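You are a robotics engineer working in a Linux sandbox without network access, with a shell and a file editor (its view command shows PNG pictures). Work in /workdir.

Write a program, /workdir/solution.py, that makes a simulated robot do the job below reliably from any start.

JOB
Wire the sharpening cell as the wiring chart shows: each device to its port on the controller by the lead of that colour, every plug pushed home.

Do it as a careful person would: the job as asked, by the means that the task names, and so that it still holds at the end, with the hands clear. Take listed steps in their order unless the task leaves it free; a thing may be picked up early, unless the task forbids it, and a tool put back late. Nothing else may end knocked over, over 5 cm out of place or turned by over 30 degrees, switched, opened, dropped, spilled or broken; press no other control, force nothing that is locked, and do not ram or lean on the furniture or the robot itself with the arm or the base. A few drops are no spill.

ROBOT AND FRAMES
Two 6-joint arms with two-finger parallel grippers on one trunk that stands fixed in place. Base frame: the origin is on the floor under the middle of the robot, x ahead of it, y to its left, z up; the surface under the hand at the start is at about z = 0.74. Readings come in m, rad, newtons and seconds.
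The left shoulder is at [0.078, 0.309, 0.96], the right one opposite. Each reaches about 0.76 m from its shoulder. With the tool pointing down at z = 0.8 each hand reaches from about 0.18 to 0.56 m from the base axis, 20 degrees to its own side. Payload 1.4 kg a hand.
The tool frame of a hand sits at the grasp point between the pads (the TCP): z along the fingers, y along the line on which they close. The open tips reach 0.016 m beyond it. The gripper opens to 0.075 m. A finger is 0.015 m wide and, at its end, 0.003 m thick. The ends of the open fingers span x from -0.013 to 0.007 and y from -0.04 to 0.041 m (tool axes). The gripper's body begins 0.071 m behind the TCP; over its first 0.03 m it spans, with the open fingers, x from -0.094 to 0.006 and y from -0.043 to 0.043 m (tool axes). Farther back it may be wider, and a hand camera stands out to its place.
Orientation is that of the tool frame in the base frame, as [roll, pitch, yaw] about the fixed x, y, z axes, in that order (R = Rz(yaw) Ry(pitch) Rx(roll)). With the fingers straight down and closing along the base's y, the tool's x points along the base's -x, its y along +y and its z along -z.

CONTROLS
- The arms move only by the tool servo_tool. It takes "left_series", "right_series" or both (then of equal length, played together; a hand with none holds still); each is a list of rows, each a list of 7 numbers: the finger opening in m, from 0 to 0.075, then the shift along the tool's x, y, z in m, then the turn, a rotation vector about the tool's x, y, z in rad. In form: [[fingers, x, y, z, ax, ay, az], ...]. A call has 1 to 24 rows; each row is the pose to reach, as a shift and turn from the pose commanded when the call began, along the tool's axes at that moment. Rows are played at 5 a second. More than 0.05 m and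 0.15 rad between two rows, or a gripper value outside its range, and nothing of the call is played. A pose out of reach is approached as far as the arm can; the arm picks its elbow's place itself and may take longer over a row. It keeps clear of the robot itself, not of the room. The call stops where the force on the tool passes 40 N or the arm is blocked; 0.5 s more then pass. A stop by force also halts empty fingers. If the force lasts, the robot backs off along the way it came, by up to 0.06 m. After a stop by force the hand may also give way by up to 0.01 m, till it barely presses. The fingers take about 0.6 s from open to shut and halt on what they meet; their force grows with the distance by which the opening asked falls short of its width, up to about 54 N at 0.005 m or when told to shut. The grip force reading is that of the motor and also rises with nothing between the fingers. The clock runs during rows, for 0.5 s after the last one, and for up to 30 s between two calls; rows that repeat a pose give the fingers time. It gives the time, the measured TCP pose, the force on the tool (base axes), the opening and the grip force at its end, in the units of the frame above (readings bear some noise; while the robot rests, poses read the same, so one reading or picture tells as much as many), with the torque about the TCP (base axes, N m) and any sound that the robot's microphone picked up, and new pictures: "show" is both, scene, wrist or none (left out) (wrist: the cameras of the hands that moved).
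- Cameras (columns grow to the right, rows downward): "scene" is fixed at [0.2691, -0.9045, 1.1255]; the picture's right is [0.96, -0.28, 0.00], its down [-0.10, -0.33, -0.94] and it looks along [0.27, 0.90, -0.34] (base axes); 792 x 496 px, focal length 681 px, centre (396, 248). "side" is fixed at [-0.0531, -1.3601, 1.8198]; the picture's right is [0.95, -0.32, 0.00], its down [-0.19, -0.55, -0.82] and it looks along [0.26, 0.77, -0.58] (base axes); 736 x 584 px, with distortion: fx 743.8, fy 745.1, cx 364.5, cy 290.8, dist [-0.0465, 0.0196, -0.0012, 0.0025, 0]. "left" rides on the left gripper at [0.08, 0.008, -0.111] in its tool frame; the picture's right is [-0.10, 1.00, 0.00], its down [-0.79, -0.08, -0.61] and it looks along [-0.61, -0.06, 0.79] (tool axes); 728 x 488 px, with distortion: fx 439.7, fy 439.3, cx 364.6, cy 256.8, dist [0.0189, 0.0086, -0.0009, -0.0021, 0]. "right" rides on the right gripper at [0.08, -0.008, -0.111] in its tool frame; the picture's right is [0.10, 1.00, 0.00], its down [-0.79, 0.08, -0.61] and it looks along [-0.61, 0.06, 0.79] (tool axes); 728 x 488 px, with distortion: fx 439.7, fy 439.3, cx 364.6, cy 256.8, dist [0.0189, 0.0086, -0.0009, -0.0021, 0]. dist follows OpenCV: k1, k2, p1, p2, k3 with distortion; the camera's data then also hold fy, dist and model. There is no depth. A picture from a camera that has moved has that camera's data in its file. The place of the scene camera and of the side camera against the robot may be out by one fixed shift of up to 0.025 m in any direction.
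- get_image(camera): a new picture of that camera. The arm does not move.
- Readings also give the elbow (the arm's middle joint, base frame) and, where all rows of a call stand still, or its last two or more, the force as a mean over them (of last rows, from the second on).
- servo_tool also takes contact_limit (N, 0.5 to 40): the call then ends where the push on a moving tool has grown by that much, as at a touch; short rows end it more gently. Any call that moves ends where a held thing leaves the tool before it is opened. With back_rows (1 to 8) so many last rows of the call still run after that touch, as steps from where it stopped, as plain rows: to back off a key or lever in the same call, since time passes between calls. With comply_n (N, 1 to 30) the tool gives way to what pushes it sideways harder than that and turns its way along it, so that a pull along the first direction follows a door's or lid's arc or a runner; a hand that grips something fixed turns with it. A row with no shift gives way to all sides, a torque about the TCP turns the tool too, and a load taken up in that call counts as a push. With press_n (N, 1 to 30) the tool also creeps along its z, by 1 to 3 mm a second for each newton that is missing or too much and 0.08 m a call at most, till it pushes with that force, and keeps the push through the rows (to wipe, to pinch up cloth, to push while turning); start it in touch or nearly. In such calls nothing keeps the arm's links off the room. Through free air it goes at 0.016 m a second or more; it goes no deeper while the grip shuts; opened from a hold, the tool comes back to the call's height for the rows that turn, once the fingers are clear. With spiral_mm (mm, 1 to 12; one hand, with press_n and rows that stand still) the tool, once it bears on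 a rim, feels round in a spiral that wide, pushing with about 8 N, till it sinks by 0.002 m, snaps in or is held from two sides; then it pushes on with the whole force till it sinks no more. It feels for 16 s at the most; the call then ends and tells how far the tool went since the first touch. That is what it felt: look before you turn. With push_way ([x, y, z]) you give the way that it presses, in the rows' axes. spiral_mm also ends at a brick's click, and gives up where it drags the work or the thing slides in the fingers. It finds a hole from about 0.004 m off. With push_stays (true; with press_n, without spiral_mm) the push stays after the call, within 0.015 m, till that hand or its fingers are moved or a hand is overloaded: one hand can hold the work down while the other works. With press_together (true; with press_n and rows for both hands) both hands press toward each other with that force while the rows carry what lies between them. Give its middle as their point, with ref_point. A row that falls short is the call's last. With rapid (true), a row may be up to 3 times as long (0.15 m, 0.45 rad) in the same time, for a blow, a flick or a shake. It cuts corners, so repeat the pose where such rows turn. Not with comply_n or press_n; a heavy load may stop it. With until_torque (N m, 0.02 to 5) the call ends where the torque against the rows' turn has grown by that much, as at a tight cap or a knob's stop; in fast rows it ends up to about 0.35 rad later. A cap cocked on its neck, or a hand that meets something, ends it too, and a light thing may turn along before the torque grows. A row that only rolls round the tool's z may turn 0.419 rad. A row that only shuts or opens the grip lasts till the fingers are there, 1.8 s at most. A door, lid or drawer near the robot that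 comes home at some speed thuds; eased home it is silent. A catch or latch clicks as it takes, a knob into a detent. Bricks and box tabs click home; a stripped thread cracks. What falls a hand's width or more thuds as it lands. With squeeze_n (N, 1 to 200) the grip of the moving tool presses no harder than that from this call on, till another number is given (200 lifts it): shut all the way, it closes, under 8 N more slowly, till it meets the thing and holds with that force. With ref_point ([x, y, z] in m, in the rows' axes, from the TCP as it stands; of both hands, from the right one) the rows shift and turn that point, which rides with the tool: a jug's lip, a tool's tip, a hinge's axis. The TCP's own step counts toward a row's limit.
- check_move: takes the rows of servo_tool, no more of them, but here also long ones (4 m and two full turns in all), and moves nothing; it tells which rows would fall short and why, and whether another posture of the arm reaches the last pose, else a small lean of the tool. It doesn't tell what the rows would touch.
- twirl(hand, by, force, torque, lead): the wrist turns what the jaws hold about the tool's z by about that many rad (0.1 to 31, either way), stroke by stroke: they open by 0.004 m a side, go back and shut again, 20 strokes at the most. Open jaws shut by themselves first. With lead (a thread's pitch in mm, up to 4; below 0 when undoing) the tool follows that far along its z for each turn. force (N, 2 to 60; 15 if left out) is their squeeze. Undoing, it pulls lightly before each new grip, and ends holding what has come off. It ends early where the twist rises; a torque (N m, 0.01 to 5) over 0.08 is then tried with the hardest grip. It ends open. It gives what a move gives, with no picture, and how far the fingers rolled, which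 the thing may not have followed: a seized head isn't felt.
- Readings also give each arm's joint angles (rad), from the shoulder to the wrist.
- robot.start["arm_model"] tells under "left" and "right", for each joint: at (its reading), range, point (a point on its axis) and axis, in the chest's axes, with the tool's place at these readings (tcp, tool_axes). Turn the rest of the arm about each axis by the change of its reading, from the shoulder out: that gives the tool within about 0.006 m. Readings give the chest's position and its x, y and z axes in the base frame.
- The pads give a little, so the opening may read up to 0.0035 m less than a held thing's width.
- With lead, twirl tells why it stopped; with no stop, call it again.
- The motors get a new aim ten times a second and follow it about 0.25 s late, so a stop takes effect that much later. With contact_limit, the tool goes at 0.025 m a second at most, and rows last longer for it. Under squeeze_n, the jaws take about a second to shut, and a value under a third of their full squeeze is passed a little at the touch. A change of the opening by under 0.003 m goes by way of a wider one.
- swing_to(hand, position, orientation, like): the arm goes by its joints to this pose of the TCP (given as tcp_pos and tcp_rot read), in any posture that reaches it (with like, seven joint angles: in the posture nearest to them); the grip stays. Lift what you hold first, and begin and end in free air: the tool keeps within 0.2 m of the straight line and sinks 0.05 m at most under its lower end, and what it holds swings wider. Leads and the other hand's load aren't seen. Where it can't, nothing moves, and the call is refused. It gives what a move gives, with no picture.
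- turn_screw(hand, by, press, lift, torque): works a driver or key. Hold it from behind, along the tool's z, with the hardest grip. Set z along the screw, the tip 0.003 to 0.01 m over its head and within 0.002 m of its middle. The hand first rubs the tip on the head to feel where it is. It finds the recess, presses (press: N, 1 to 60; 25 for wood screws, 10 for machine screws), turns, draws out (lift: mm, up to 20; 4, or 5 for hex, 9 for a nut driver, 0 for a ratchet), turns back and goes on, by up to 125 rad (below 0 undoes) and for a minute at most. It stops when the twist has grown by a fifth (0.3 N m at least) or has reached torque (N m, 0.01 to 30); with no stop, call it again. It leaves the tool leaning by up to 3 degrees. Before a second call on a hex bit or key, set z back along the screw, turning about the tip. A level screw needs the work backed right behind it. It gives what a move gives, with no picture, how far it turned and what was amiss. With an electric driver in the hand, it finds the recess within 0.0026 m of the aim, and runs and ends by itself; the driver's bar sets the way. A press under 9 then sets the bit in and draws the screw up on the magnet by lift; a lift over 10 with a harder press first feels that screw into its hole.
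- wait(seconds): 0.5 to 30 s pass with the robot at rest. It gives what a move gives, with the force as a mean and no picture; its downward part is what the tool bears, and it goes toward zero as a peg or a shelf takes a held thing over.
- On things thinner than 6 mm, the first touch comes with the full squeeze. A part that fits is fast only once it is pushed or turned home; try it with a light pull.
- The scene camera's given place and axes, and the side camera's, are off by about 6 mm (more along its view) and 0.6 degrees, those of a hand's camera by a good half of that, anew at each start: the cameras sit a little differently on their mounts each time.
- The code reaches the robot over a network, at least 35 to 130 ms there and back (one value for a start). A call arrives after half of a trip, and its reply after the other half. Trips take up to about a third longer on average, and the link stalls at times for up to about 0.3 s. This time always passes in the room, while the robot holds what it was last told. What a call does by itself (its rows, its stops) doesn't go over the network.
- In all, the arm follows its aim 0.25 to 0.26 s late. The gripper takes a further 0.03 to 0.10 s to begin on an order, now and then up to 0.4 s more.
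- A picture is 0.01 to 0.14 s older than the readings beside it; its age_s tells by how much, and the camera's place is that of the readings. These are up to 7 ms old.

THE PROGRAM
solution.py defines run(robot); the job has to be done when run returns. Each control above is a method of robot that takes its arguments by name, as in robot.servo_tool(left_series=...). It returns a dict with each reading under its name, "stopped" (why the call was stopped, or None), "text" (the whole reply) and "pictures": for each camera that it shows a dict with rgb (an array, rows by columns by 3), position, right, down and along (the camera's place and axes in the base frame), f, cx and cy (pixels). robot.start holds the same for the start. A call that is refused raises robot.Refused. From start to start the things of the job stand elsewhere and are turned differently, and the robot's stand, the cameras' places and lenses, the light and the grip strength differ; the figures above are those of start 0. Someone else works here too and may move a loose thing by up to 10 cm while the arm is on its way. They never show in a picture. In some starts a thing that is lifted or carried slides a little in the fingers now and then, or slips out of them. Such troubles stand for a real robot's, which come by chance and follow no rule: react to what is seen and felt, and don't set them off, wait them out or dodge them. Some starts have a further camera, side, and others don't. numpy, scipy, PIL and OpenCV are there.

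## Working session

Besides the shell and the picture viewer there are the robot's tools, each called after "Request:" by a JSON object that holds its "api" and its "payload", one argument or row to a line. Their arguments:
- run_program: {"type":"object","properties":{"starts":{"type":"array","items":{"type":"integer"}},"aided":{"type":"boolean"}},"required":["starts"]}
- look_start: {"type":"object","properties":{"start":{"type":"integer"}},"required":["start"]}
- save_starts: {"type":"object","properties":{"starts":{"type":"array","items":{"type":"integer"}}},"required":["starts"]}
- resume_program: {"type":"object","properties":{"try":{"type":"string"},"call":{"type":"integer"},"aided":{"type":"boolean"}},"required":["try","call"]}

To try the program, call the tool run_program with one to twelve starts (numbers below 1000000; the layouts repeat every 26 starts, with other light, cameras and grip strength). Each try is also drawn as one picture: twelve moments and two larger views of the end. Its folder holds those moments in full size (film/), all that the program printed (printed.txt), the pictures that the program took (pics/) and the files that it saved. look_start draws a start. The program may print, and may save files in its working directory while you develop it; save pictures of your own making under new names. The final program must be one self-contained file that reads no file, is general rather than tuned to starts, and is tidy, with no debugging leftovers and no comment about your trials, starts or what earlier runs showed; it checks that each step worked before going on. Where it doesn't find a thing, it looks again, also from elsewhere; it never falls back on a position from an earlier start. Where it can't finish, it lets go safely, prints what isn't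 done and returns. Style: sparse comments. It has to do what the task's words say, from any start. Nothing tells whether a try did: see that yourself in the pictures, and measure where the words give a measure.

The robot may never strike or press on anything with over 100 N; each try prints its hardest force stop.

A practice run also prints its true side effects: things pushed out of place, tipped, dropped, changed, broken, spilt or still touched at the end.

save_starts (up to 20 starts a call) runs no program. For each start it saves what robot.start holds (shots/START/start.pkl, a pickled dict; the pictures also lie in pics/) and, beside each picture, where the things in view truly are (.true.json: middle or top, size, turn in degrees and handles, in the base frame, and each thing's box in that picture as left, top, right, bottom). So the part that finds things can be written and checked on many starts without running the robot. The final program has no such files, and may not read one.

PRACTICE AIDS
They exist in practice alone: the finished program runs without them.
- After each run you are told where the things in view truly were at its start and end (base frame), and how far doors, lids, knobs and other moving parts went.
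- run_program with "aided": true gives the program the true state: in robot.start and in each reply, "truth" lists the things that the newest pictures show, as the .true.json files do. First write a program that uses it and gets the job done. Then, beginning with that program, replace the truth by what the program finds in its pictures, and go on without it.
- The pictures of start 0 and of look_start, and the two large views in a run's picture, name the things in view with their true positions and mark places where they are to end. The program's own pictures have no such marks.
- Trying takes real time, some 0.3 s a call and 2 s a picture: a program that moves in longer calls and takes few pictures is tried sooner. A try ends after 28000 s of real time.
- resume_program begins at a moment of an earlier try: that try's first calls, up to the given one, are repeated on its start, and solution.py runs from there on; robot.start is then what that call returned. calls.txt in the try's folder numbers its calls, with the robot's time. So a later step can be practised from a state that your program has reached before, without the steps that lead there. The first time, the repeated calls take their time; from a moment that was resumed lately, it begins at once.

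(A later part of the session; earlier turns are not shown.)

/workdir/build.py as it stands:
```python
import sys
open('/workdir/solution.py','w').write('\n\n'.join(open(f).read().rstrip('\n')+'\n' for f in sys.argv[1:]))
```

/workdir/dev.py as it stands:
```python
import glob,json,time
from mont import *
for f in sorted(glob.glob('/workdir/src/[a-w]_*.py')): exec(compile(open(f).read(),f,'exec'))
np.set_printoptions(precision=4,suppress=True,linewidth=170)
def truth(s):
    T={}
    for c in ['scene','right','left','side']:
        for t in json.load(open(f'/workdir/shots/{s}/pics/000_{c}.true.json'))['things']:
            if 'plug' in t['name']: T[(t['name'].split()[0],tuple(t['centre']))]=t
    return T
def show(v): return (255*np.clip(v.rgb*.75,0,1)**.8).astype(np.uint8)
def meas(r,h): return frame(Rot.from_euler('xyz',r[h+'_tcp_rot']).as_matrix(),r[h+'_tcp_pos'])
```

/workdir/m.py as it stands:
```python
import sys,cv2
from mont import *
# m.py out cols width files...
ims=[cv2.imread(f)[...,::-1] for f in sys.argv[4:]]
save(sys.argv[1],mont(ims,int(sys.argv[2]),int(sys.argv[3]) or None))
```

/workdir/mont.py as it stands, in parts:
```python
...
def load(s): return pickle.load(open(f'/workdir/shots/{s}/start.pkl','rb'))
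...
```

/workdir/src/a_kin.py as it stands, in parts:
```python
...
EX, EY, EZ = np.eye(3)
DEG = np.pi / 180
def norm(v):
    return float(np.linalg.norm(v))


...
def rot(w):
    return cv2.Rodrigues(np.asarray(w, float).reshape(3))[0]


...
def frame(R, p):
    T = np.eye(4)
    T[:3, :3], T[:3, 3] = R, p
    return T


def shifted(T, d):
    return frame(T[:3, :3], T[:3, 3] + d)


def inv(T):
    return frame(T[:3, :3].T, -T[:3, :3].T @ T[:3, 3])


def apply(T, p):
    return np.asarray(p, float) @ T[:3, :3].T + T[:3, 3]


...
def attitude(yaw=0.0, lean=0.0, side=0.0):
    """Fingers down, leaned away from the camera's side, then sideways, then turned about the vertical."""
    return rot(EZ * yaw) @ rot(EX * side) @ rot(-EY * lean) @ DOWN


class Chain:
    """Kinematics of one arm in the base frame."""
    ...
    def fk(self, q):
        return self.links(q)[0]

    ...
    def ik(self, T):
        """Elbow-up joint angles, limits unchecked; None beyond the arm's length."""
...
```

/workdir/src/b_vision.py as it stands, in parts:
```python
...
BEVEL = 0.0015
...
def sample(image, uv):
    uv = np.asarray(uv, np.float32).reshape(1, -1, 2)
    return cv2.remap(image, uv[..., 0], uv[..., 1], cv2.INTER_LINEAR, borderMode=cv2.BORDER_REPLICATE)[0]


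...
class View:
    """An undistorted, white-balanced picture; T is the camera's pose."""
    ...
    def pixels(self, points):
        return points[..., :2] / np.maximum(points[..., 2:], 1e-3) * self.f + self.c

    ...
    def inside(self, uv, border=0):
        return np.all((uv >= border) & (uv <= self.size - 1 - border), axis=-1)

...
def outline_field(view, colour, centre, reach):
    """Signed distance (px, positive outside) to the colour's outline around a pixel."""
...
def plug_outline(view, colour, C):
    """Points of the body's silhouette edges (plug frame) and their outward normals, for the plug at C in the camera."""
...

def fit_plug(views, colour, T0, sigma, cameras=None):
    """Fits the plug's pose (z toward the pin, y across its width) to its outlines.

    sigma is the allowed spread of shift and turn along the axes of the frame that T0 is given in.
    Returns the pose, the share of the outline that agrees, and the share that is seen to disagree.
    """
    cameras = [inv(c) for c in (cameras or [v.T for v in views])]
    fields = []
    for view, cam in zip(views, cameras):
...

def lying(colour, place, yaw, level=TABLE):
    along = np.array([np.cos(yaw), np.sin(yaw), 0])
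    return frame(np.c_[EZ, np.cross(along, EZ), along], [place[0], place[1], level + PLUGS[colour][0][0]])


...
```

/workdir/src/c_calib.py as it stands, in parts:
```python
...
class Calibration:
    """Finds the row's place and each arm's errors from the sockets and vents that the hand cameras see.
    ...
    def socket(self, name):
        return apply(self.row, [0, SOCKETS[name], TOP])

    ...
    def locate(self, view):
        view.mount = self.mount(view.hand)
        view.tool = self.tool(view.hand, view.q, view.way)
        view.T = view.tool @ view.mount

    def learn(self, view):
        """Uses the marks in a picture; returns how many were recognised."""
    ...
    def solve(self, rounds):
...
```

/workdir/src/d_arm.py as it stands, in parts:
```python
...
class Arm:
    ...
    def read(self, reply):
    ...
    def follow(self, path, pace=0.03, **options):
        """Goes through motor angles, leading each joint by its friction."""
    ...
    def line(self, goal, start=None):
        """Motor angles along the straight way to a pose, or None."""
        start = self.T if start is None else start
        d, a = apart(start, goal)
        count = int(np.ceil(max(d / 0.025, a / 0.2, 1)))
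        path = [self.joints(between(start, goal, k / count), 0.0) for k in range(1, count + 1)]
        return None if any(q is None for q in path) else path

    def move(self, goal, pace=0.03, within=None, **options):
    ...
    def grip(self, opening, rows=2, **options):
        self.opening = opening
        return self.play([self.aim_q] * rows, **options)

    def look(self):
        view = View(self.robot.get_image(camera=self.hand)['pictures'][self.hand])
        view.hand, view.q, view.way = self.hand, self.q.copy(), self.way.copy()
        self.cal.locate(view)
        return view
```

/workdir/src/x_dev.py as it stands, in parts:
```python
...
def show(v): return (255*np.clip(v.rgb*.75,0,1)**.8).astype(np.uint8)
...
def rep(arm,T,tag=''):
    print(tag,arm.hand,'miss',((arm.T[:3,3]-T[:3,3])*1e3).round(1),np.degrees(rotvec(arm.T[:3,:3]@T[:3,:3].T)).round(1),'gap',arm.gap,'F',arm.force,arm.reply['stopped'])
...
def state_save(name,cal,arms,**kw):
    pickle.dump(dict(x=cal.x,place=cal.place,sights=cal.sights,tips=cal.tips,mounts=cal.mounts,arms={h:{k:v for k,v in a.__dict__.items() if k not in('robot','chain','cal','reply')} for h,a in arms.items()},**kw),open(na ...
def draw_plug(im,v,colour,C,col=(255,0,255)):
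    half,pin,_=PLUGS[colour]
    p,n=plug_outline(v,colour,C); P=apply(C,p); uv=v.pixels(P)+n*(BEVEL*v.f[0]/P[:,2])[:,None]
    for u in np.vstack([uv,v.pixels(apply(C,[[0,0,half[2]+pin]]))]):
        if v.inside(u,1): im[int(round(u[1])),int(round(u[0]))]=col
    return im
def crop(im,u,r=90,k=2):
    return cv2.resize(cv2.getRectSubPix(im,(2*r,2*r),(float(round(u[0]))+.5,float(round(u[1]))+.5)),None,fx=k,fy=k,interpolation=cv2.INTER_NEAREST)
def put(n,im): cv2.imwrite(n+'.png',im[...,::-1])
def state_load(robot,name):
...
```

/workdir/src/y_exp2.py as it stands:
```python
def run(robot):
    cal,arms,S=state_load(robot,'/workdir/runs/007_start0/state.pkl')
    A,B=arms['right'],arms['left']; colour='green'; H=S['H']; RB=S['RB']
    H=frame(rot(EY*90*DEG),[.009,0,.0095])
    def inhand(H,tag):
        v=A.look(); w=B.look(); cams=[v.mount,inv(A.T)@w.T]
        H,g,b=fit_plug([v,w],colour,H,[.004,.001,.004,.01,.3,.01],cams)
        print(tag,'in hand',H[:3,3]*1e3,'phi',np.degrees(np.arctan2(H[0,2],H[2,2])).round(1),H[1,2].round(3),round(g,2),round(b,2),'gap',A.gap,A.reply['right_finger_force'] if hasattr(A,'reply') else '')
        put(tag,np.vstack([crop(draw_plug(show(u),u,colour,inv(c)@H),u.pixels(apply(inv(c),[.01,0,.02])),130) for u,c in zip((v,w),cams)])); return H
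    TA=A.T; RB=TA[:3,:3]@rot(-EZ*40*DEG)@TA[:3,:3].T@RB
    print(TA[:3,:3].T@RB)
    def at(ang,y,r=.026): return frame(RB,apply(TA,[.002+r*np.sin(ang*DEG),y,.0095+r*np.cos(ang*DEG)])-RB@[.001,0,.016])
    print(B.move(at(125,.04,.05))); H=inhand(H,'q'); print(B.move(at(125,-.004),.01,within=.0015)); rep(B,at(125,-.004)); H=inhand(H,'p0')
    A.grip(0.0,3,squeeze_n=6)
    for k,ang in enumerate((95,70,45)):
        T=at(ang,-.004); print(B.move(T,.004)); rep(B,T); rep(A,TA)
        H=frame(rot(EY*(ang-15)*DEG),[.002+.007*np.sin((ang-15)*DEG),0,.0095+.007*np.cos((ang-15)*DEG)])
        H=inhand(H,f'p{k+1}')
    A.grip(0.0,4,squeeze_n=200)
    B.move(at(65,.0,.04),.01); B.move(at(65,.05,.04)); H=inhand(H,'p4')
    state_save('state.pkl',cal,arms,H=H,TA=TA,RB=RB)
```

Request:
{"api": "resume_program", "payload": {
  "try": "007_start0",
  "call": 60
}}

```text
start 0: the program ran to its end; ended at 107 s after 24 calls; force stops 0; side effects: wc green lead b is still touched; picture: runs/009_start0/film.png
truly, at the start (base frame, m): blue lead middle [0.611, 0.245, 0.742]; blue plug middle [0.493, 0.282, 0.745], turned -73.0 degrees; blue plug middle [0.534, 0.148, 0.745], turned -73.0 degrees; yellow lead middle [0.556, 0.051, 0.743]; yellow plug middle [0.448, 0.116, 0.746], turned -87.0 degrees; yellow plug middle [0.455, -0.023, 0.746], turned -87.0 degrees; green lead middle [0.557, -0.129, 0.743]; green plug middle [0.448, -0.066, 0.746], turned -86.0 degrees; green plug middle [0.457, -0.206, 0.746], turned -86.0 degrees; red lead middle [0.613, -0.397, 0.743]; red plug middle [0.544, -0.294, 0.746], turned -112.0 degrees; red plug middle [0.492, -0.424, 0.746], turned -112.0 degrees; door lever middle [0.039, 0.572, 1.021], turned to -0.0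 degrees (shut 0.0, open 40.0)
truly, at the end (base frame, m): blue lead middle [0.611, 0.245, 0.742]; blue plug middle [0.493, 0.282, 0.745], turned -73.0 degrees; blue plug middle [0.534, 0.148, 0.745], turned -73.0 degrees; yellow lead middle [0.556, 0.051, 0.743]; yellow plug middle [0.448, 0.116, 0.746], turned -87.0 degrees; yellow plug middle [0.455, -0.023, 0.746], turned -87.0 degrees; green lead middle [0.523, -0.028, 0.82]; green plug middle [0.442, -0.055, 0.746], turned -62.0 degrees; green plug middle [0.407, -0.037, 0.899], turned -89.0 degrees; red lead middle [0.613, -0.397, 0.743]; red plug middle [0.544, -0.294, 0.746], turned -112.0 degrees; red plug middle [0.492, -0.424, 0.746], turned -112.0 degrees; wiring chart middle [0.741, -0.093, 0.888], turned -90.0 degrees
truly, parts that move: door lever turns from 0 (shut) to 40 (open) degrees: -0 at the start, -0 to -0 on the way, -0 at the end
[[ 0.7606 -0.002  -0.6492]
 [-0.6492  0.0057 -0.7606]
 [ 0.0053  1.      0.003 ]]
None
q in hand [12.8725  0.4162  6.4752] phi 93.7 -0.016 0.85 0.04 gap 0.0119 
None
 left miss [ 0.1  0.8 -0.9] [ 0.2  0.  -0. ] gap 0.0003 F [-0.3  1.2 -3.2] None
p0 in hand [6.6103 0.7538 4.5837] phi 76.4 -0.031 0.48 0.19 gap 0.0119 
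None
 left miss [ 0.1 -5.5  6.1] [-1.3 -0.7 -0.8] gap 0.0003 F [ 0.9 -2.3  1.3] None
 right miss [-0.8 -0.4  4.1] [0.2 0.1 0.1] gap 0.0125 F [-1.   0.6 -1.6] None
p1 in hand [ 5.9224  0.6635 11.9334] phi 91.0 -0.006 0.54 0.19 gap 0.0125 8.0
None
 left miss [ -0.9 -10.8  14.5] [-2.6 -1.8 -1.3] gap 0.0003 F [-0.9 -1.5  4.3] None
 right miss [-0.8 -0.4  4.1] [0.2 0.1 0.1] gap 0.0125 F [-1.   0.6 -1.6] None
p2 in hand [ 5.6539  0.788  14.3097] phi 101.3 -0.009 0.48 0.28 gap 0.0125 8.0
None
 left miss [ -2.2 -14.1  18.1] [-3.6 -2.  -2.1] gap 0.0003 F [-2.3 -1.9  4.3] None
 right miss [-0.8 -0.4  4.1] [0.2 0.1 0.1] gap 0.0125 F [-1.   0.6 -1.6] None
p3 in hand [ 3.7701  0.5958 11.1867] phi 66.2 0.0 0.51 0.17 gap 0.0125 8.0
p4 in hand [11.1708  0.4575 11.3682] phi 87.1 -0.016 0.82 0.13 gap 0.0117 54.4
```

```bash
cd /workdir/runs/009_start0; python3 /workdir/m.py /workdir/tmp/a.png 6 1800 q.png p0.png p1.png p2.png p3.png p4.png
```

```text
(no output)
```

View /workdir/tmp/a.png

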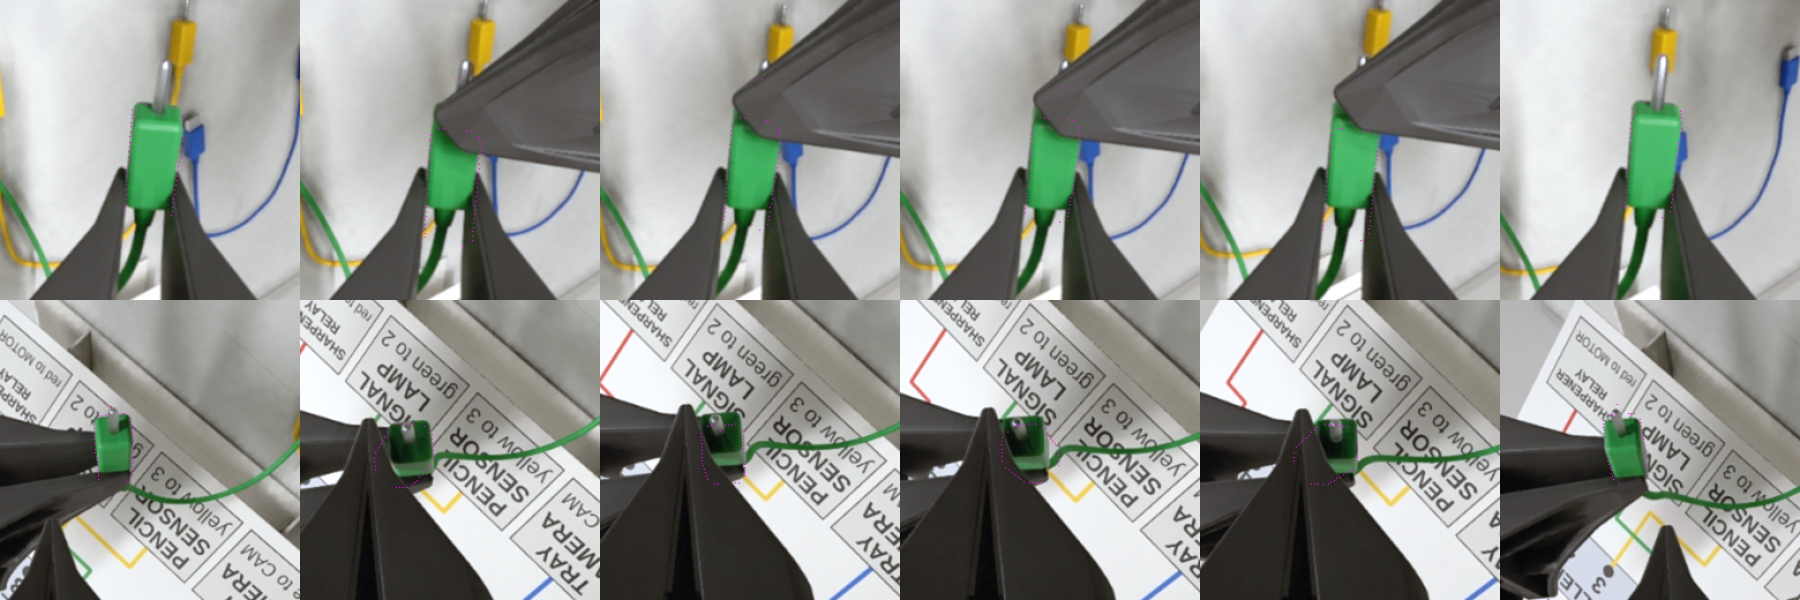

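```bash
cd /workdir && sed -i 's/squeeze_n=6/squeeze_n=2/; s/def at(ang,y,r=.026)/def at(ang,y,r=.031)/; s/(95,70,45)/(90,60,30)/; s/at(65,.0,.04)/at(55,.0,.05)/; s/at(65,.05,.04)/at(65,.05,.05)/' src/y_exp2.py; python3 build.py src/[a-d]_*.py src/x_dev.py src/y_exp2.py
```

```text
(no output)
```

Request:
{"api": "resume_program", "payload": {
  "try": "007_start0",
  "call": 60
}}

```text
start 0: the program ran to its end; ended at 106 s after 22 calls; force stops 0; side effects: wc green lead b is still touched; picture: runs/010_start0/film.png
truly, at the start (base frame, m): blue lead middle [0.611, 0.245, 0.742]; blue plug middle [0.493, 0.282, 0.745], turned -73.0 degrees; blue plug middle [0.534, 0.148, 0.745], turned -73.0 degrees; yellow lead middle [0.556, 0.051, 0.743]; yellow plug middle [0.448, 0.116, 0.746], turned -87.0 degrees; yellow plug middle [0.455, -0.023, 0.746], turned -87.0 degrees; green lead middle [0.557, -0.129, 0.743]; green plug middle [0.448, -0.066, 0.746], turned -86.0 degrees; green plug middle [0.457, -0.206, 0.746], turned -86.0 degrees; red lead middle [0.613, -0.397, 0.743]; red plug middle [0.544, -0.294, 0.746], turned -112.0 degrees; red plug middle [0.492, -0.424, 0.746], turned -112.0 degrees; door lever middle [0.039, 0.572, 1.021], turned to -0.0 degrees (shut 0.0, open 40.0)
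truly, at the end (base frame, m): blue lead middle [0.611, 0.245, 0.742]; blue plug middle [0.493, 0.282, 0.745], turned -73.0 degrees; blue plug middle [0.534, 0.148, 0.745], turned -73.0 degrees; yellow lead middle [0.556, 0.051, 0.743]; yellow plug middle [0.448, 0.116, 0.746], turned -87.0 degrees; yellow plug middle [0.455, -0.023, 0.746], turned -87.0 degrees; green lead middle [0.521, -0.044, 0.833]; green plug middle [0.442, -0.055, 0.747], turned -147.0 degrees; green plug middle [0.414, -0.035, 0.891], turned -90.0 degrees; red lead middle [0.613, -0.397, 0.743]; red plug middle [0.544, -0.294, 0.746], turned -112.0 degrees; red plug middle [0.492, -0.424, 0.746], turned -112.0 degrees; wiring chart middle [0.741, -0.093, 0.888], turned -90.0 degrees
truly, parts that move: door lever turns from 0 (shut) to 40 (open) degrees: -0 at the start, -0 to -0 on the way, -0 at the end
[[ 0.7606 -0.002  -0.6492]
 [-0.6492  0.0057 -0.7606]
 [ 0.0053  1.      0.003 ]]
None
q in hand [11.9633  0.4913  8.8517] phi 93.4 -0.015 0.87 0.04 gap 0.0119 
None
 left miss [0.4 0.1 0.8] [ 0.  -0.1  0.3] gap 0.0003 F [-2.   2.6  0.7] None
p0 in hand [8.0921 0.4432 9.2911] phi 94.8 -0.029 0.65 0.25 gap 0.0119 
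None
 left miss [-1.3 -5.2  5.6] [-0.8 -0.5 -0.8] gap 0.0003 F [ 0.7 -1.7  1. ] None
 right miss [-1.3 -0.2  4.1] [0.2 0.3 0. ] gap 0.0126 F [ 0.9 -0.9 -1.1] None
p1 in hand [11.095   0.5245 10.6093] phi 90.0 -0.008 0.7 0.03 gap 0.0126 5.4
None
 left miss [-2.2 -7.6  9.9] [-1.8 -0.8 -1.6] gap 0.0003 F [-1.2 -0.7  3.4] None
 right miss [-1.3 -0.2  4.1] [0.2 0.3 0. ] gap 0.0126 F [ 0.9 -0.9 -1.1] None
p2 in hand [ 8.6263  0.6673 16.9581] phi 88.2 -0.006 0.7 0.06 gap 0.0126 5.4
None
 left miss [-3.  -6.5  5.2] [-1.4 -0.4 -1.5] gap 0.0003 F [-1.8 -0.5  1.5] None
 right miss [-1.3 -0.2  4.1] [0.2 0.3 0. ] gap 0.0126 F [ 0.9 -0.9 -1.1] None
p3 in hand [ 5.4071  0.7881 23.7792] phi 46.8 0.003 0.62 0.07 gap 0.0126 5.4
p4 in hand [ 9.1226  0.1091 15.8283] phi 49.6 0.001 0.54 0.24 gap 0.0117 54.5
```

```bash
cd /workdir/runs/010_start0; python3 /workdir/m.py /workdir/tmp/a.png 6 1800 q.png p0.png p1.png p2.png p3.png p4.png
```

```text
(no output)
```

View /workdir/tmp/a.png

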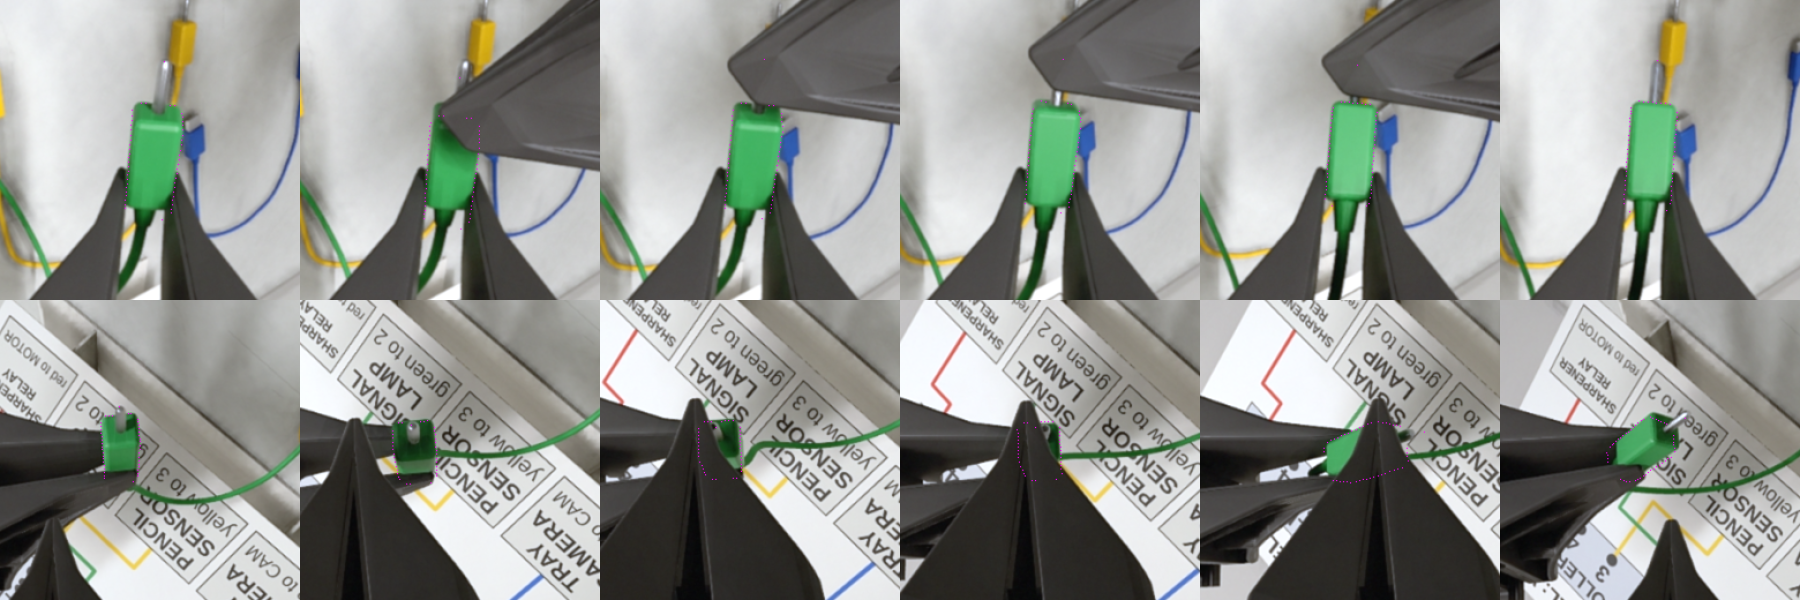

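```bash
cd /workdir
cat tmp/t4.py; cat > tmp/t6.py <<'E'
from dev import *
for s in [0,1,2]:
    log=pickle.load(open(f'runs/005_start{s}/log.pkl','rb')); d=log[0]
    ch={h:Chain(d['arm_model'][h],np.array([0,0,.96])) for h in ('left','right')}
    cal=Calibration(ch,{h:inv(ch[h].fk(ch[h].q0))@View(d['pictures'][h]).T for h in ch})
    def mk(r,h):
        v=View(r['pictures'][h]); v.hand=h; v.q=ch[h].ik(meas(r,h)); v.way=np.tanh((r['qc']-v.q)/.005) if 'qc' in r else np.zeros(6); cal.locate(v); return v
    V=[]
    for h in ('right','left'): cal.learn(mk(d,h))
    for r in log[1:]:
        if r.get('pictures'): v=mk(r,r['hand']); cal.learn(v); V.append(v)
    print(s,len(V),cal.place,np.median([np.std(r)*440 for r in cal.misfit]), d['chest position'],d['chest axes'])
    for h in ch: x=cal.x[h]; print(h,np.degrees(x[:6]).round(1),np.degrees(x[30:33]).round(2),(x[33:]*1e3).round(1), ch[h].point[0])
    print(x[6:30].reshape(4,6)*1e3)
E
python3 tmp/t6.py
```

```text
from dev import *
OUT=pickle.load(open('tmp/obs.pkl','rb'))
def twist(w,p): return np.r_[w,-np.cross(w,p)]
def basis(ch,o,mode):
    T,p,a=ch.links(o['q']); cam=T@o['mount']; tau=ch.weight_torque(o['q']); B=[];S=[];N=[]
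    def add(t,s,n): B.append(t);S.append(s);N.append(n)
    for j in range(6): add(twist(a[j],p[j]),.03,'dq')
    for k in range(3): add(twist(cam[:3,k],cam[:3,3]),.006,'mr')
    for k in range(3): add(np.r_[0,0,0,cam[:3,k]],.003,'mt')
    if 'f' in mode:
        for j in range(1,5): add(twist(a[j],p[j])*tau[j],.02,'fl')
        add(twist(a[5],p[5])*(T[2,1]),.02,'fl')
    if 'b' in mode:
        for j in range(6): add(twist(a[j],p[j])*o['way'][j],.003,'bl')
    if 'g' in mode:
        for j in range(1,5): add(twist(a[j],p[j])*np.tanh(tau[j]/.05),.01,'gb')
    if 's' in mode:
        for j in range(6): add(twist(a[j],p[j])*(o['q'][j]-ch.square[j]-[0,.3,0,-.4,0,0][j]),.02,'sc')
    if 't' in mode:
        for k in range(2): add(twist(np.eye(3)[k],p[0]),.01,'tilt')
        for k in range(3): add(np.r_[0,0,0,np.eye(3)[k]],.003,'foot')
    if 'l' in mode:
        add(np.r_[0,0,0,unit(p[2]-p[1])],.003,'len'); add(np.r_[0,0,0,unit(p[3]-p[2])],.003,'len'); add(np.r_[0,0,0,a[1]],.003,'len')
    if 'x' in mode:
        add(twist(np.cross(a[1],EZ),p[1]),.01,'tw'); add(twist(unit(p[2]-p[1]),p[1]),.01,'tw'); add(twist(unit(p[3]-p[2]),p[2]),.01,'tw'); add(twist(np.cross(a[3],a[4]),p[3]),.01,'tw'); add(twist(np.cross(a[4],a[5]),p[5]),.01,'tw')
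    return cam,np.array(B),np.array(S),np.array(N)
for mode in ['','f','fb','fbg','fbs','fbt','fbl','fbx','fbgstlx']:
    res=[]
    for key,L in OUT.items():
        ch=Chain(L[0]['model'],np.array([0,0,.96])); BB=[basis(ch,o,mode) for o in L]; S=np.r_[BB[0][2],[.005]*4]; x=np.zeros(len(S)); N=np.r_[BB[0][3],['ax']*4]
        for it in range(6):
            JJ=[];RR=[];KK=[]
            for o,(cam,B,_,_) in zip(L,BB):
                t=x[:-4]@B; R=rot(t[:3]); c=frame(R@cam[:3,:3],cam[:3,3]+t[3:]+np.cross(t[:3],cam[:3,3]))
                P=o['P']+o['A']*x[-4:][o['K']][:,None]
                r,sl,_=Calibration.residual(apply(inv(c),P),o['U']); sl=sl@c[:3,:3].T
                J=-np.einsum('nak,njk->naj',sl,B[None,:,3:]+np.cross(B[None,:,:3],P[:,None])).reshape(len(r),-1)
                Ja=(np.einsum('nak,nk->na',sl,o['A'])[:,:,None]*(o['K'][:,None]==np.arange(4))[:,None]).reshape(len(r),4)
                JJ.append(np.c_[J,Ja]*440);RR.append(r*440);KK.append(np.repeat(o['K'],2))
            J=np.vstack(JJ);r=np.concatenate(RR);K=np.concatenate(KK); w=1/np.sqrt(1+(r/(1.5 if it>1 else 30))**2)*np.where(K<0,.3,1)
            x+=np.linalg.solve(J.T@(J*w[:,None])+np.diag(S**-2.),-J.T@(w*r)-x/S**2)
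        res.append((1.48*np.median(np.abs(r[K<0])),1.48*np.median(np.abs(r[K>=0]))))
        if mode in('fb','fbgstlx'): print('  ',key,' '.join(f"{n}{(x[N==n]*1e3).round(0).astype(int)}" for n in dict.fromkeys(N)))
    print(mode,np.array(res).T.round(2).tolist(),np.mean(res,0))
0 48 [ 0.2976 -0.0793] 0.6972578760362815 [0.0001, 0.0001, 0.96] [[1.0, -0.0004, 0.0], [0.0004, 1.0, 0.0], [0.0, 0.0, 1.0]]
left [ 0.4  0.2 -0.6  2.7  1.  -1.4] [0.1  0.13 0.13] [ 0.6  3.2 -1.2  9.5 -0.3  2.6 -5.2 27.1] [0.06   0.3    0.9191]
right [ 0.2  0.4 -1.  -0.6 -0.1  0.7] [ 0.05 -0.11 -0.04] [-0.4 -1.1 -2.6 -9.5  0.3  1.7 -1.9 -3.6] [ 0.06   -0.3     0.9191]
[[ 0.      1.5843  2.7657  0.7014  2.0603  0.    ]
 [-3.2045 -1.4866 -0.7844 -1.0197 -1.143  -1.6585]
 [ 0.      0.     -0.      2.2831  2.8366  0.    ]
 [-6.2491  0.3567  4.3107  3.3802 -0.0371 -0.95  ]]
1 48 [ 0.4071 -0.0292] 0.7882342384404345 [0.0, -0.0002, 0.9601] [[1.0, -0.0004, 0.0], [0.0004, 1.0, 0.0], [0.0, 0.0, 1.0]]
left [ 0.4  0.9 -1.8 -3.1  1.3 -3.7] [-0.28 -0.02  0.11] [  0.5  -0.6   3.8  -9.5  -3.7   7.9 -11.1  21. ] [0.06   0.3    0.9191]
right [ 0.7  0.5 -1.4  3.   1.6 -2.5] [-0.17 -0.23 -0.33] [ 1.7 -0.7 -5.5  9.5  3.7  1.  -1.4 -0.6] [ 0.06   -0.3     0.9191]
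[[ 0.      1.1209  1.8579  7.3667  2.8583 -0.    ]
 [-3.43   -1.4489 -0.6947 -0.837  -0.9932 -1.1433]
 [ 0.      0.     -0.      3.7628  2.5964 -0.    ]
 [-4.0591 -0.4995  3.9151  0.2864 -3.4598 -0.3196]]
2 48 [0.3995 0.0211] 0.7835594156306267 [-0.0, -0.0001, 0.9599] [[1.0, 0.0, 0.0], [0.0, 1.0, 0.0], [0.0, 0.0, 1.0]]
left [-0.   0.1 -0.9  0.6 -0.6 -0.5] [ 0.27 -0.14 -0.12] [ 1.1  2.5  4.7  2.5  2.4  7.5 -5.9 26.8] [0.06   0.3    0.9191]
right [-0.1  0.8 -0.8  0.9 -1.2  1.7] [-0.56 -0.03  0.09] [ -1.6   1.4   1.8  -2.5  -2.4   1.9  -0.6 -18.5] [ 0.06   -0.3     0.9191]
[[ 0.      1.6216  2.3383  2.6406  2.4653 -0.    ]
 [-3.2951 -1.6637 -0.8209 -0.8531 -0.855  -1.5739]
 [ 0.      0.     -0.      2.9234  2.4983 -0.    ]
 [-3.9049  0.3167  6.2466  0.8551 -1.6742 -1.0776]]
```

```bash
cd /workdir && sed -i "s/for mode in \['','f','fb','fbg','fbs','fbt','fbl','fbx','fbgstlx'\]/for mode in ['fbgt','fbgstlx']/; s/if mode in('fb','fbgstlx')/if 1/" tmp/t4.py && python3 tmp/t4.py; python3 - <<'E'
import pickle,numpy as np
O=pickle.load(open('/workdir/tmp/obs.pkl','rb'))
for k,L in O.items(): print(k,len(L),sum((o['K']>=0).sum() for o in L),sum((o['K']<0).sum() for o in L))
E
```

```text
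   (0, 'left') dq[  7 -11  12  37  18 -25] mr[-2  1  2] mt[ 0  1 -2] fl[ 2  1 11 21  3] bl[-4 -1 -1 -1 -1 -1] gb[-1  1  2  4] tilt[ -5 -19] foot[ 8 -1 -7] ax[0 1 1 7]
   (0, 'right') dq[  0  -7  11 -14   0  13] mr[-1 -4 -2] mt[ 0 -1 -4] fl[ 1 -1  6  7 -5] bl[-3 -1 -1 -1 -1 -1] gb[-1  1  3  1] tilt[-4 -6] foot[-5  2  0] ax[4 3 2 8]
   (1, 'left') dq[  6 -23 -13 -72  24 -64] mr[-15   4   7] mt[-2 -5  5] fl[  2   5   3 -10   9] bl[-3 -1 -1 -1  0 -1] gb[-3 -1  0  6] tilt[ -2 -13] foot[-21  -5  -5] ax[ 0 -1 -2  3]
   (1, 'right') dq[ 12  -3  -8  56  28 -39] mr[-4 -4 -6] mt[ 1 -2 -5] fl[ 1  1 15 22 -1] bl[-3 -1  0 -1 -1 -1] gb[ 0 -1  2  4] tilt[ -3 -16] foot[ 3  5 -4] ax[ 2 -2 -3  4]
   (2, 'left') dq[ -1 -20  -9 -15 -13 -11] mr[-3 -2 -2] mt[1 0 4] fl[ 2  8 -9  4  7] bl[-4 -1 -1 -1 -1 -2] gb[-2 -1  2  3] tilt[  6 -16] foot[-3  1 -4] ax[ 2 -1 -2  5]
   (2, 'right') dq[ -5   5   9  13 -20  34] mr[-12  -1   2] mt[-2  2  0] fl[ 1  0  4  6 -7] bl[-3 -1 -1 -1 -1 -1] gb[1 1 1 2] tilt[ -7 -15] foot[ 0 -1  2] ax[3 0 0 4]
fbgt [[0.94, 1.02, 0.94, 0.98, 0.89, 0.88], [0.68, 0.97, 1.49, 1.44, 1.02, 0.98]] [0.9414 1.098 ]
   (0, 'left') dq[ 15  10  14  27  17 -27] mr[0 0 2] mt[ 0  2 -1] fl[ 0  1 14  2 12] bl[-3 -2 -1 -2 -1 -1] gb[1 2 2 3] sc[-4 -3 -5  1 -8 -1] tilt[ -2 -20] foot[ 7 -2 -1] len[-2 -3  2] tw[-4  2  3 -8 10] ax[0 2 1 8]
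   (0, 'right') dq[  5  11   0 -18   0  14] mr[-2 -2 -1] mt[-1 -3 -2] fl[ 0 -1  3  1  4] bl[-3 -1 -1 -1 -1 -1] gb[1 0 3 1] sc[-8 -5 -6 -8 -5 -3] tilt[-4 -7] foot[-9  0  1] len[1 0 1] tw[ 1 -1 -1  2 -6] ax[4 3 2 8]
   (1, 'left') dq[ 11 -21  -2 -53  35 -69] mr[-13   0   4] mt[-1 -3  4] fl[ 1 -1  7 -2 21] bl[-3 -1 -1 -1  0  0] gb[-2  0  1 10] sc[ 8 15 13  4 14 -1] tilt[  3 -12] foot[-17  -8  -4] len[-6 -4 -1] tw[-15   6   5  -9  11] ax[ 0 -1 -3  3]
   (1, 'right') dq[ 22  12  -9  42  18 -37] mr[-2 -5 -7] mt[ 2 -1 -4] fl[-1  2 26  2  6] bl[-3 -1  0 -1 -1  0] gb[ 1 -1  2  3] sc[-10   7   2  10  -9  -5] tilt[ -2 -20] foot[-1  3  0] len[-1  2 -3] tw[-6 -3 -2 -3  2] ax[ 1 -2 -3  4]
   (2, 'left') dq[ -4 -15  -7   9  -8 -12] mr[-2 -4 -3] mt[1 0 4] fl[ 2  2  0  0 17] bl[-3 -1 -1 -1 -1 -2] gb[-2 -1  3  4] sc[ 3 14 18  7  3  2] tilt[  6 -16] foot[-2  0 -2] len[-5 -1 -1] tw[-4 -1  1 -1 10] ax[ 2 -2 -2  5]
   (2, 'right') dq[  4  -3   2  19 -24  32] mr[-10  -2   1] mt[-1  2  0] fl[ 2  1  5  1 -4] bl[-3 -1 -1 -1 -1 -1] gb[0 0 2 2] sc[-4 -6  4  0 -3 -2] tilt[ -5 -17] foot[-1 -2  0] len[ 0  0 -2] tw[-1 -4 -3 -7  3] ax[3 0 0 5]
fbgstlx [[0.8, 0.93, 0.92, 0.95, 0.86, 0.73], [0.59, 0.7, 1.22, 1.34, 0.88, 0.99]] [0.8675 0.953 ]
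(0, 'left') 23 55 292
(0, 'right') 24 91 287
(1, 'left') 24 27 398
(1, 'right') 24 58 465
(2, 'left') 24 34 435
(2, 'right') 24 45 441
```

```bash
cd /workdir && python3 - <<'E'
s=open('src/b_vision.py').read()
a=s.index('def fit_plug'); b=s.index('def lying')
s=s[:a]+'''def fit_plug(views, colour, T0, sigma, cameras=None, loose=0.004):
    """Fits the plug's pose (z toward the pin, y across its width) to its outlines.

    sigma is the allowed spread of shift and turn along the axes of the frame that T0 is given in;
    the cameras after the first may be out of place by loose.
    Returns the pose, the share of the outline that agrees, and the share that is seen to disagree.
    """
    cameras = [inv(c) for c in (cameras or [v.T for v in views])]
    fields = []
    for view, cam in zip(views, cameras):
        p = apply(cam, T0[:3, 3])
        fields.append(outline_field(view, colour, view.pixels(p), 0.045 * view.f[0] / max(p[2], 0.05)))
    sigma = np.r_[sigma, np.full(3, 1e-6), np.full(3 * len(views) - 3, loose)]
    x = np.zeros(len(sigma))
    agree = disagree = 0.0
    for slack in (0.004, 0.004, 0.003, 0.003, 0.002, 0.002, 0.001, 0.001, 0.0006, 0.0006, 0.0005, 0.0005):
        T = frame(rot(x[3:6]) @ T0[:3, :3], T0[:3, 3] + x[:3])
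        H, g, good, bad = np.diag(sigma ** -2.0), x / sigma ** 2, [], []
        for k, (view, cam, field) in enumerate(zip(views, cameras, fields)):
            at = np.r_[:6, 6 + 3 * k:9 + 3 * k]
            C = cam @ shifted(T, x[at[6:]])
            points, normals = plug_outline(view, colour, C)
            if len(points) < 4:
                return T, 0.0, 1.0
            P = apply(C, points)
            scale = view.f[0] / np.maximum(P[:, 2], 0.02)
            uv = view.pixels(P) + normals * (BEVEL * scale)[:, None]
            r = field(uv)
            slope = np.c_[field(uv + [1, 0]) - field(uv - [1, 0]), field(uv + [0, 1]) - field(uv - [0, 1])] / 2
            facing = (slope * normals).sum(1)
            hidden = ~view.inside(uv, 1) | ((r > 1.5) & (sample(view.val, uv - normals) < 0.3))
            weight = ~hidden * (facing > 0.3) / (1 + (r / np.maximum(slack * scale, 0.8)) ** 2)
            dP = np.c_[normals, -(normals * P[:, :2]).sum(1) / P[:, 2]] * scale[:, None] @ cam[:3, :3]
            J = np.c_[dP, np.cross(points @ T[:3, :3].T, dP), dP]
            H[np.ix_(at, at)] += J.T @ (J * weight[:, None])
            g[at] += J.T @ (weight * r)
            close = np.abs(r) < np.maximum(0.0007 * scale, 1.1)
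            good.append(close & ~hidden)
            bad.append(~close & ~hidden)
            view.fitted = C
        step = np.linalg.solve(H, -g)
        x += step / max(1.0, norm(step[:3]) / 0.008, norm(step[3:6]) / 0.3)
        agree, disagree = np.concatenate(good).mean(), np.concatenate(bad).mean()
    return frame(rot(x[3:6]) @ T0[:3, :3], T0[:3, 3] + x[:3]), float(agree), float(disagree)


'''+s[b:]
open('src/b_vision.py','w').write(s)
E
cat > src/y_exp3.py <<'E'
def run(robot):
    cal,arms,S=state_load(robot,'/workdir/runs/010_start0/state.pkl')
    A,B=arms['right'],arms['left']; colour='green'; H=S['H']; RB=S['RB']; TA=S['TA']; LOG=[]
    def held(phi): return frame(rot(EY*phi*DEG),[.002+.009*np.sin(phi*DEG),0,.0095+.009*np.cos(phi*DEG)])
    def inhand(H,tag,both=True):
        V=[A.look()]+([B.look()] if both else []); cams=[V[0].mount]+[inv(A.T)@w.T for w in V[1:]]
        H,g,b=fit_plug(V,colour,H,[.003,.001,.003,.01,.3,.01],cams)
        print(tag,'in hand',H[:3,3]*1e3,'phi',np.degrees(np.arctan2(H[0,2],H[2,2])).round(1),H[1,2].round(3),round(g,2),round(b,2),'gap',A.gap)
        put(tag,np.vstack([crop(draw_plug(show(u),u,colour,u.fitted),u.pixels(u.fitted[:3,3]),110) for u in V])); return H
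    def at(ang,y,r=.031): return frame(RB,apply(TA,[.002+r*np.sin(ang*DEG),y,.0095+r*np.cos(ang*DEG)])-RB@[.001,0,.016])
    H=inhand(held(48),'q')
    B.move(at(85,.02,.045)); B.move(at(80,-.008,.033),.01)
    A.grip(0.0,3,squeeze_n=2)
    B.follow([q for a in (60,40,20,10) for q in B.line(at(a,-.008,.033))[-1:]],.005); rep(B,at(10,-.008,.033))
    A.grip(0.0,4,squeeze_n=200)
    B.move(at(45,.0,.05),.01); B.move(at(55,.04,.05)); H=inhand(held(28),'p4')
    B.move(at(75,.06,.04)); H=inhand(H,'p5')
    B.move(frame(attitude(),[.30,.25,.95]))
    phi=np.arctan2(H[0,2],H[2,2]); tip=apply(H,[0,0,.029])
    def over(h,yaw=10*DEG):
        R=attitude(yaw,phi); return frame(R,cal.socket('2')+[0,0,h]-R@tip)
    A.move(over(.08)); A.move(over(.02),within=.0015); v=A.look(); print(cal.learn(v)); A.move(over(.005),.005,within=.0007); rep(A,over(.005))
    v=A.look(); print(cal.learn(v)); rep(A,over(.005)); H=inhand(H,'over',False)
    state_save('state.pkl',cal,arms,H=H)
    robot.get_image(camera='scene')
E
python3 build.py src/[a-d]_*.py src/x_dev.py src/y_exp3.py; tail -3 runs/010_start0/calls.txt
```

```text
80 105.8 s servo_tool
81 105.9 s get_image
82 106.0 s get_image
```

Request:
{"api": "resume_program", "payload": {
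  "try": "010_start0",
  "call": 82
}}

```text
start 0: the program ran to its end; ended at 136 s after 28 calls; force stops 0; side effects: wc green lead b is still touched; wc green lead is still touched; picture: runs/011_start0/film.png
truly, at the start (base frame, m): blue lead middle [0.611, 0.245, 0.742]; blue plug middle [0.493, 0.282, 0.745], turned -73.0 degrees; blue plug middle [0.534, 0.148, 0.745], turned -73.0 degrees; yellow lead middle [0.556, 0.051, 0.743]; yellow plug middle [0.448, 0.116, 0.746], turned -87.0 degrees; yellow plug middle [0.455, -0.023, 0.746], turned -87.0 degrees; green lead middle [0.557, -0.129, 0.743]; green plug middle [0.448, -0.066, 0.746], turned -86.0 degrees; green plug middle [0.457, -0.206, 0.746], turned -86.0 degrees; red lead middle [0.613, -0.397, 0.743]; red plug middle [0.544, -0.294, 0.746], turned -112.0 degrees; red plug middle [0.492, -0.424, 0.746], turned -112.0 degrees; door lever middle [0.039, 0.572, 1.021], turned to -0.0 degrees (shut 0.0, open 40.0)
truly, at the end (base frame, m): blue lead middle [0.611, 0.245, 0.742]; blue plug middle [0.493, 0.282, 0.745], turned -73.0 degrees; blue plug middle [0.534, 0.148, 0.745], turned -73.0 degrees; yellow lead middle [0.556, 0.051, 0.743]; yellow plug middle [0.448, 0.116, 0.746], turned -87.0 degrees; yellow plug middle [0.455, -0.023, 0.746], turned -87.0 degrees; green lead middle [0.351, 0.003, 0.829]; green plug middle [0.409, -0.045, 0.747], turned -93.0 degrees; green plug middle [0.299, -0.063, 0.804], turned -80.0 degrees; red lead middle [0.613, -0.397, 0.743]; red plug middle [0.544, -0.294, 0.746], turned -112.0 degrees; red plug middle [0.492, -0.424, 0.746], turned -112.0 degrees; door lever middle [0.039, 0.572, 1.021], turned to -0.0 degrees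 (shut 0.0, open 40.0); wiring chart middle [0.741, -0.093, 0.888], turned -90.0 degrees
truly, parts that move: door lever turns from 0 (shut) to 40 (open) degrees: -0 at the start, -0 to -0 on the way, -0 at the end
q in hand [ 6.0628  0.6892 22.4873] phi 49.6 -0.005 0.87 0.01 gap 0.0117
 left miss [-5.8 -0.9 -3.3] [ 0.2  1.  -1.1] gap 0.0 F [-4.4  1.3  1.4] None
p4 in hand [ 1.6122  0.6231 25.2074] phi 28.6 -0.002 0.86 0.03 gap 0.0119
p5 in hand [ 0.8246  0.8076 27.1043] phi 27.3 -0.008 0.86 0.02 gap 0.0119
20
 right miss [-0.3 -0.1 -0.5] [-0.1  0.   0. ] gap 0.0117 F [-0.1 -0.6 -1.9] None
18
 right miss [-0.3 -0.4 -0.6] [-0.1 -0.   0.1] gap 0.0117 F [-0.1 -0.6 -1.9] None
over in hand [ 2.904   0.639  25.8396] phi 13.7 -0.02 0.78 0.06 gap 0.0117
```

```bash
cd /workdir/runs/011_start0; python3 /workdir/m.py /workdir/tmp/a.png 4 1500 q.png p4.png p5.png over.png; tail -2 calls.txt; ls pics | tail -4
```

```text
109 136.2 s get_image
110 136.4 s get_image
133_right.json
133_right.png
134_scene.json
134_scene.png
```

View /workdir/tmp/a.png

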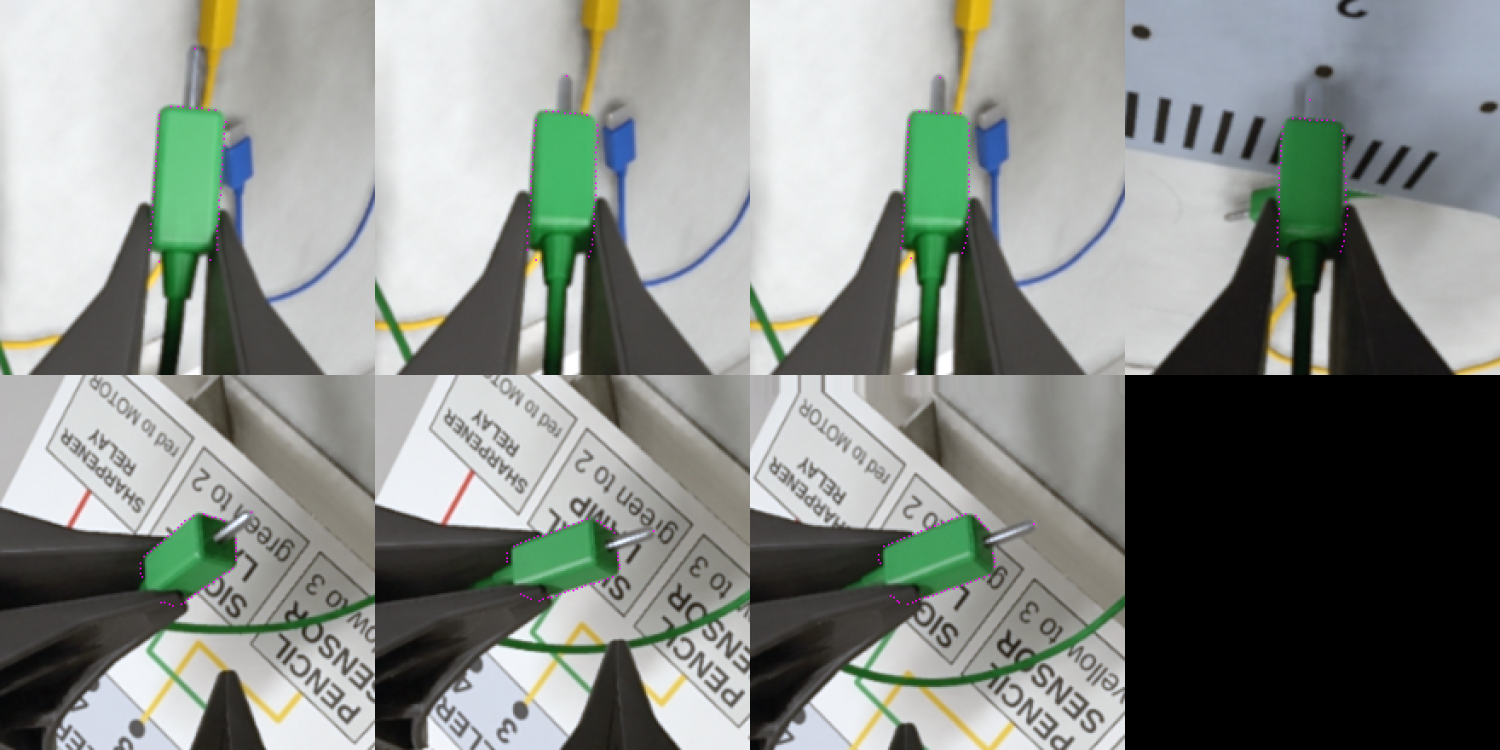

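```bash
cd /workdir && cat > src/y_exp4.py <<'E'
def run(robot):
    cal,arms,S=state_load(robot,'/workdir/runs/011_start0/state.pkl')
    A,B=arms['right'],arms['left']; colour='green'
    H=frame(rot(EY*27.5*DEG),[.0012,.0007,.026]); tip=apply(H,[0,0,.029])
    def say(tag):
        print(tag,'tip-socket',((apply(A.T,tip)-cal.socket('2'))*1e3).round(1),'axis',(A.T@H)[:3,2].round(3),'F',A.force,'gap',A.gap)
        v=A.look(); put(tag,crop(show(v),v.pixels(apply(inv(v.mount),tip)),90,3))
    A.read(robot.wait(seconds=.5)); say('a')
    down=(A.chain.fk(A.aim_q)[:3,:3].T@-EZ).tolist()
    r=robot.servo_tool(right_series=[[0.0,0,0,0,0,0,0]]*8,press_n=4,push_way=down); A.read(r); print(r['stopped'],[l for l in r['text'].split('\n') if not l.startswith(('left','chest'))]); say('b')
    r=robot.servo_tool(right_series=[[0.0,0,0,0,0,0,0]]*8,press_n=20,push_way=down,spiral_mm=4); A.read(r); print(r['stopped'],[l for l in r['text'].split('\n') if not l.startswith(('left','chest'))]); say('c')
    print({k for k in r})
E
python3 build.py src/[a-d]_*.py src/x_dev.py src/y_exp4.py
```

```text
(no output)
```

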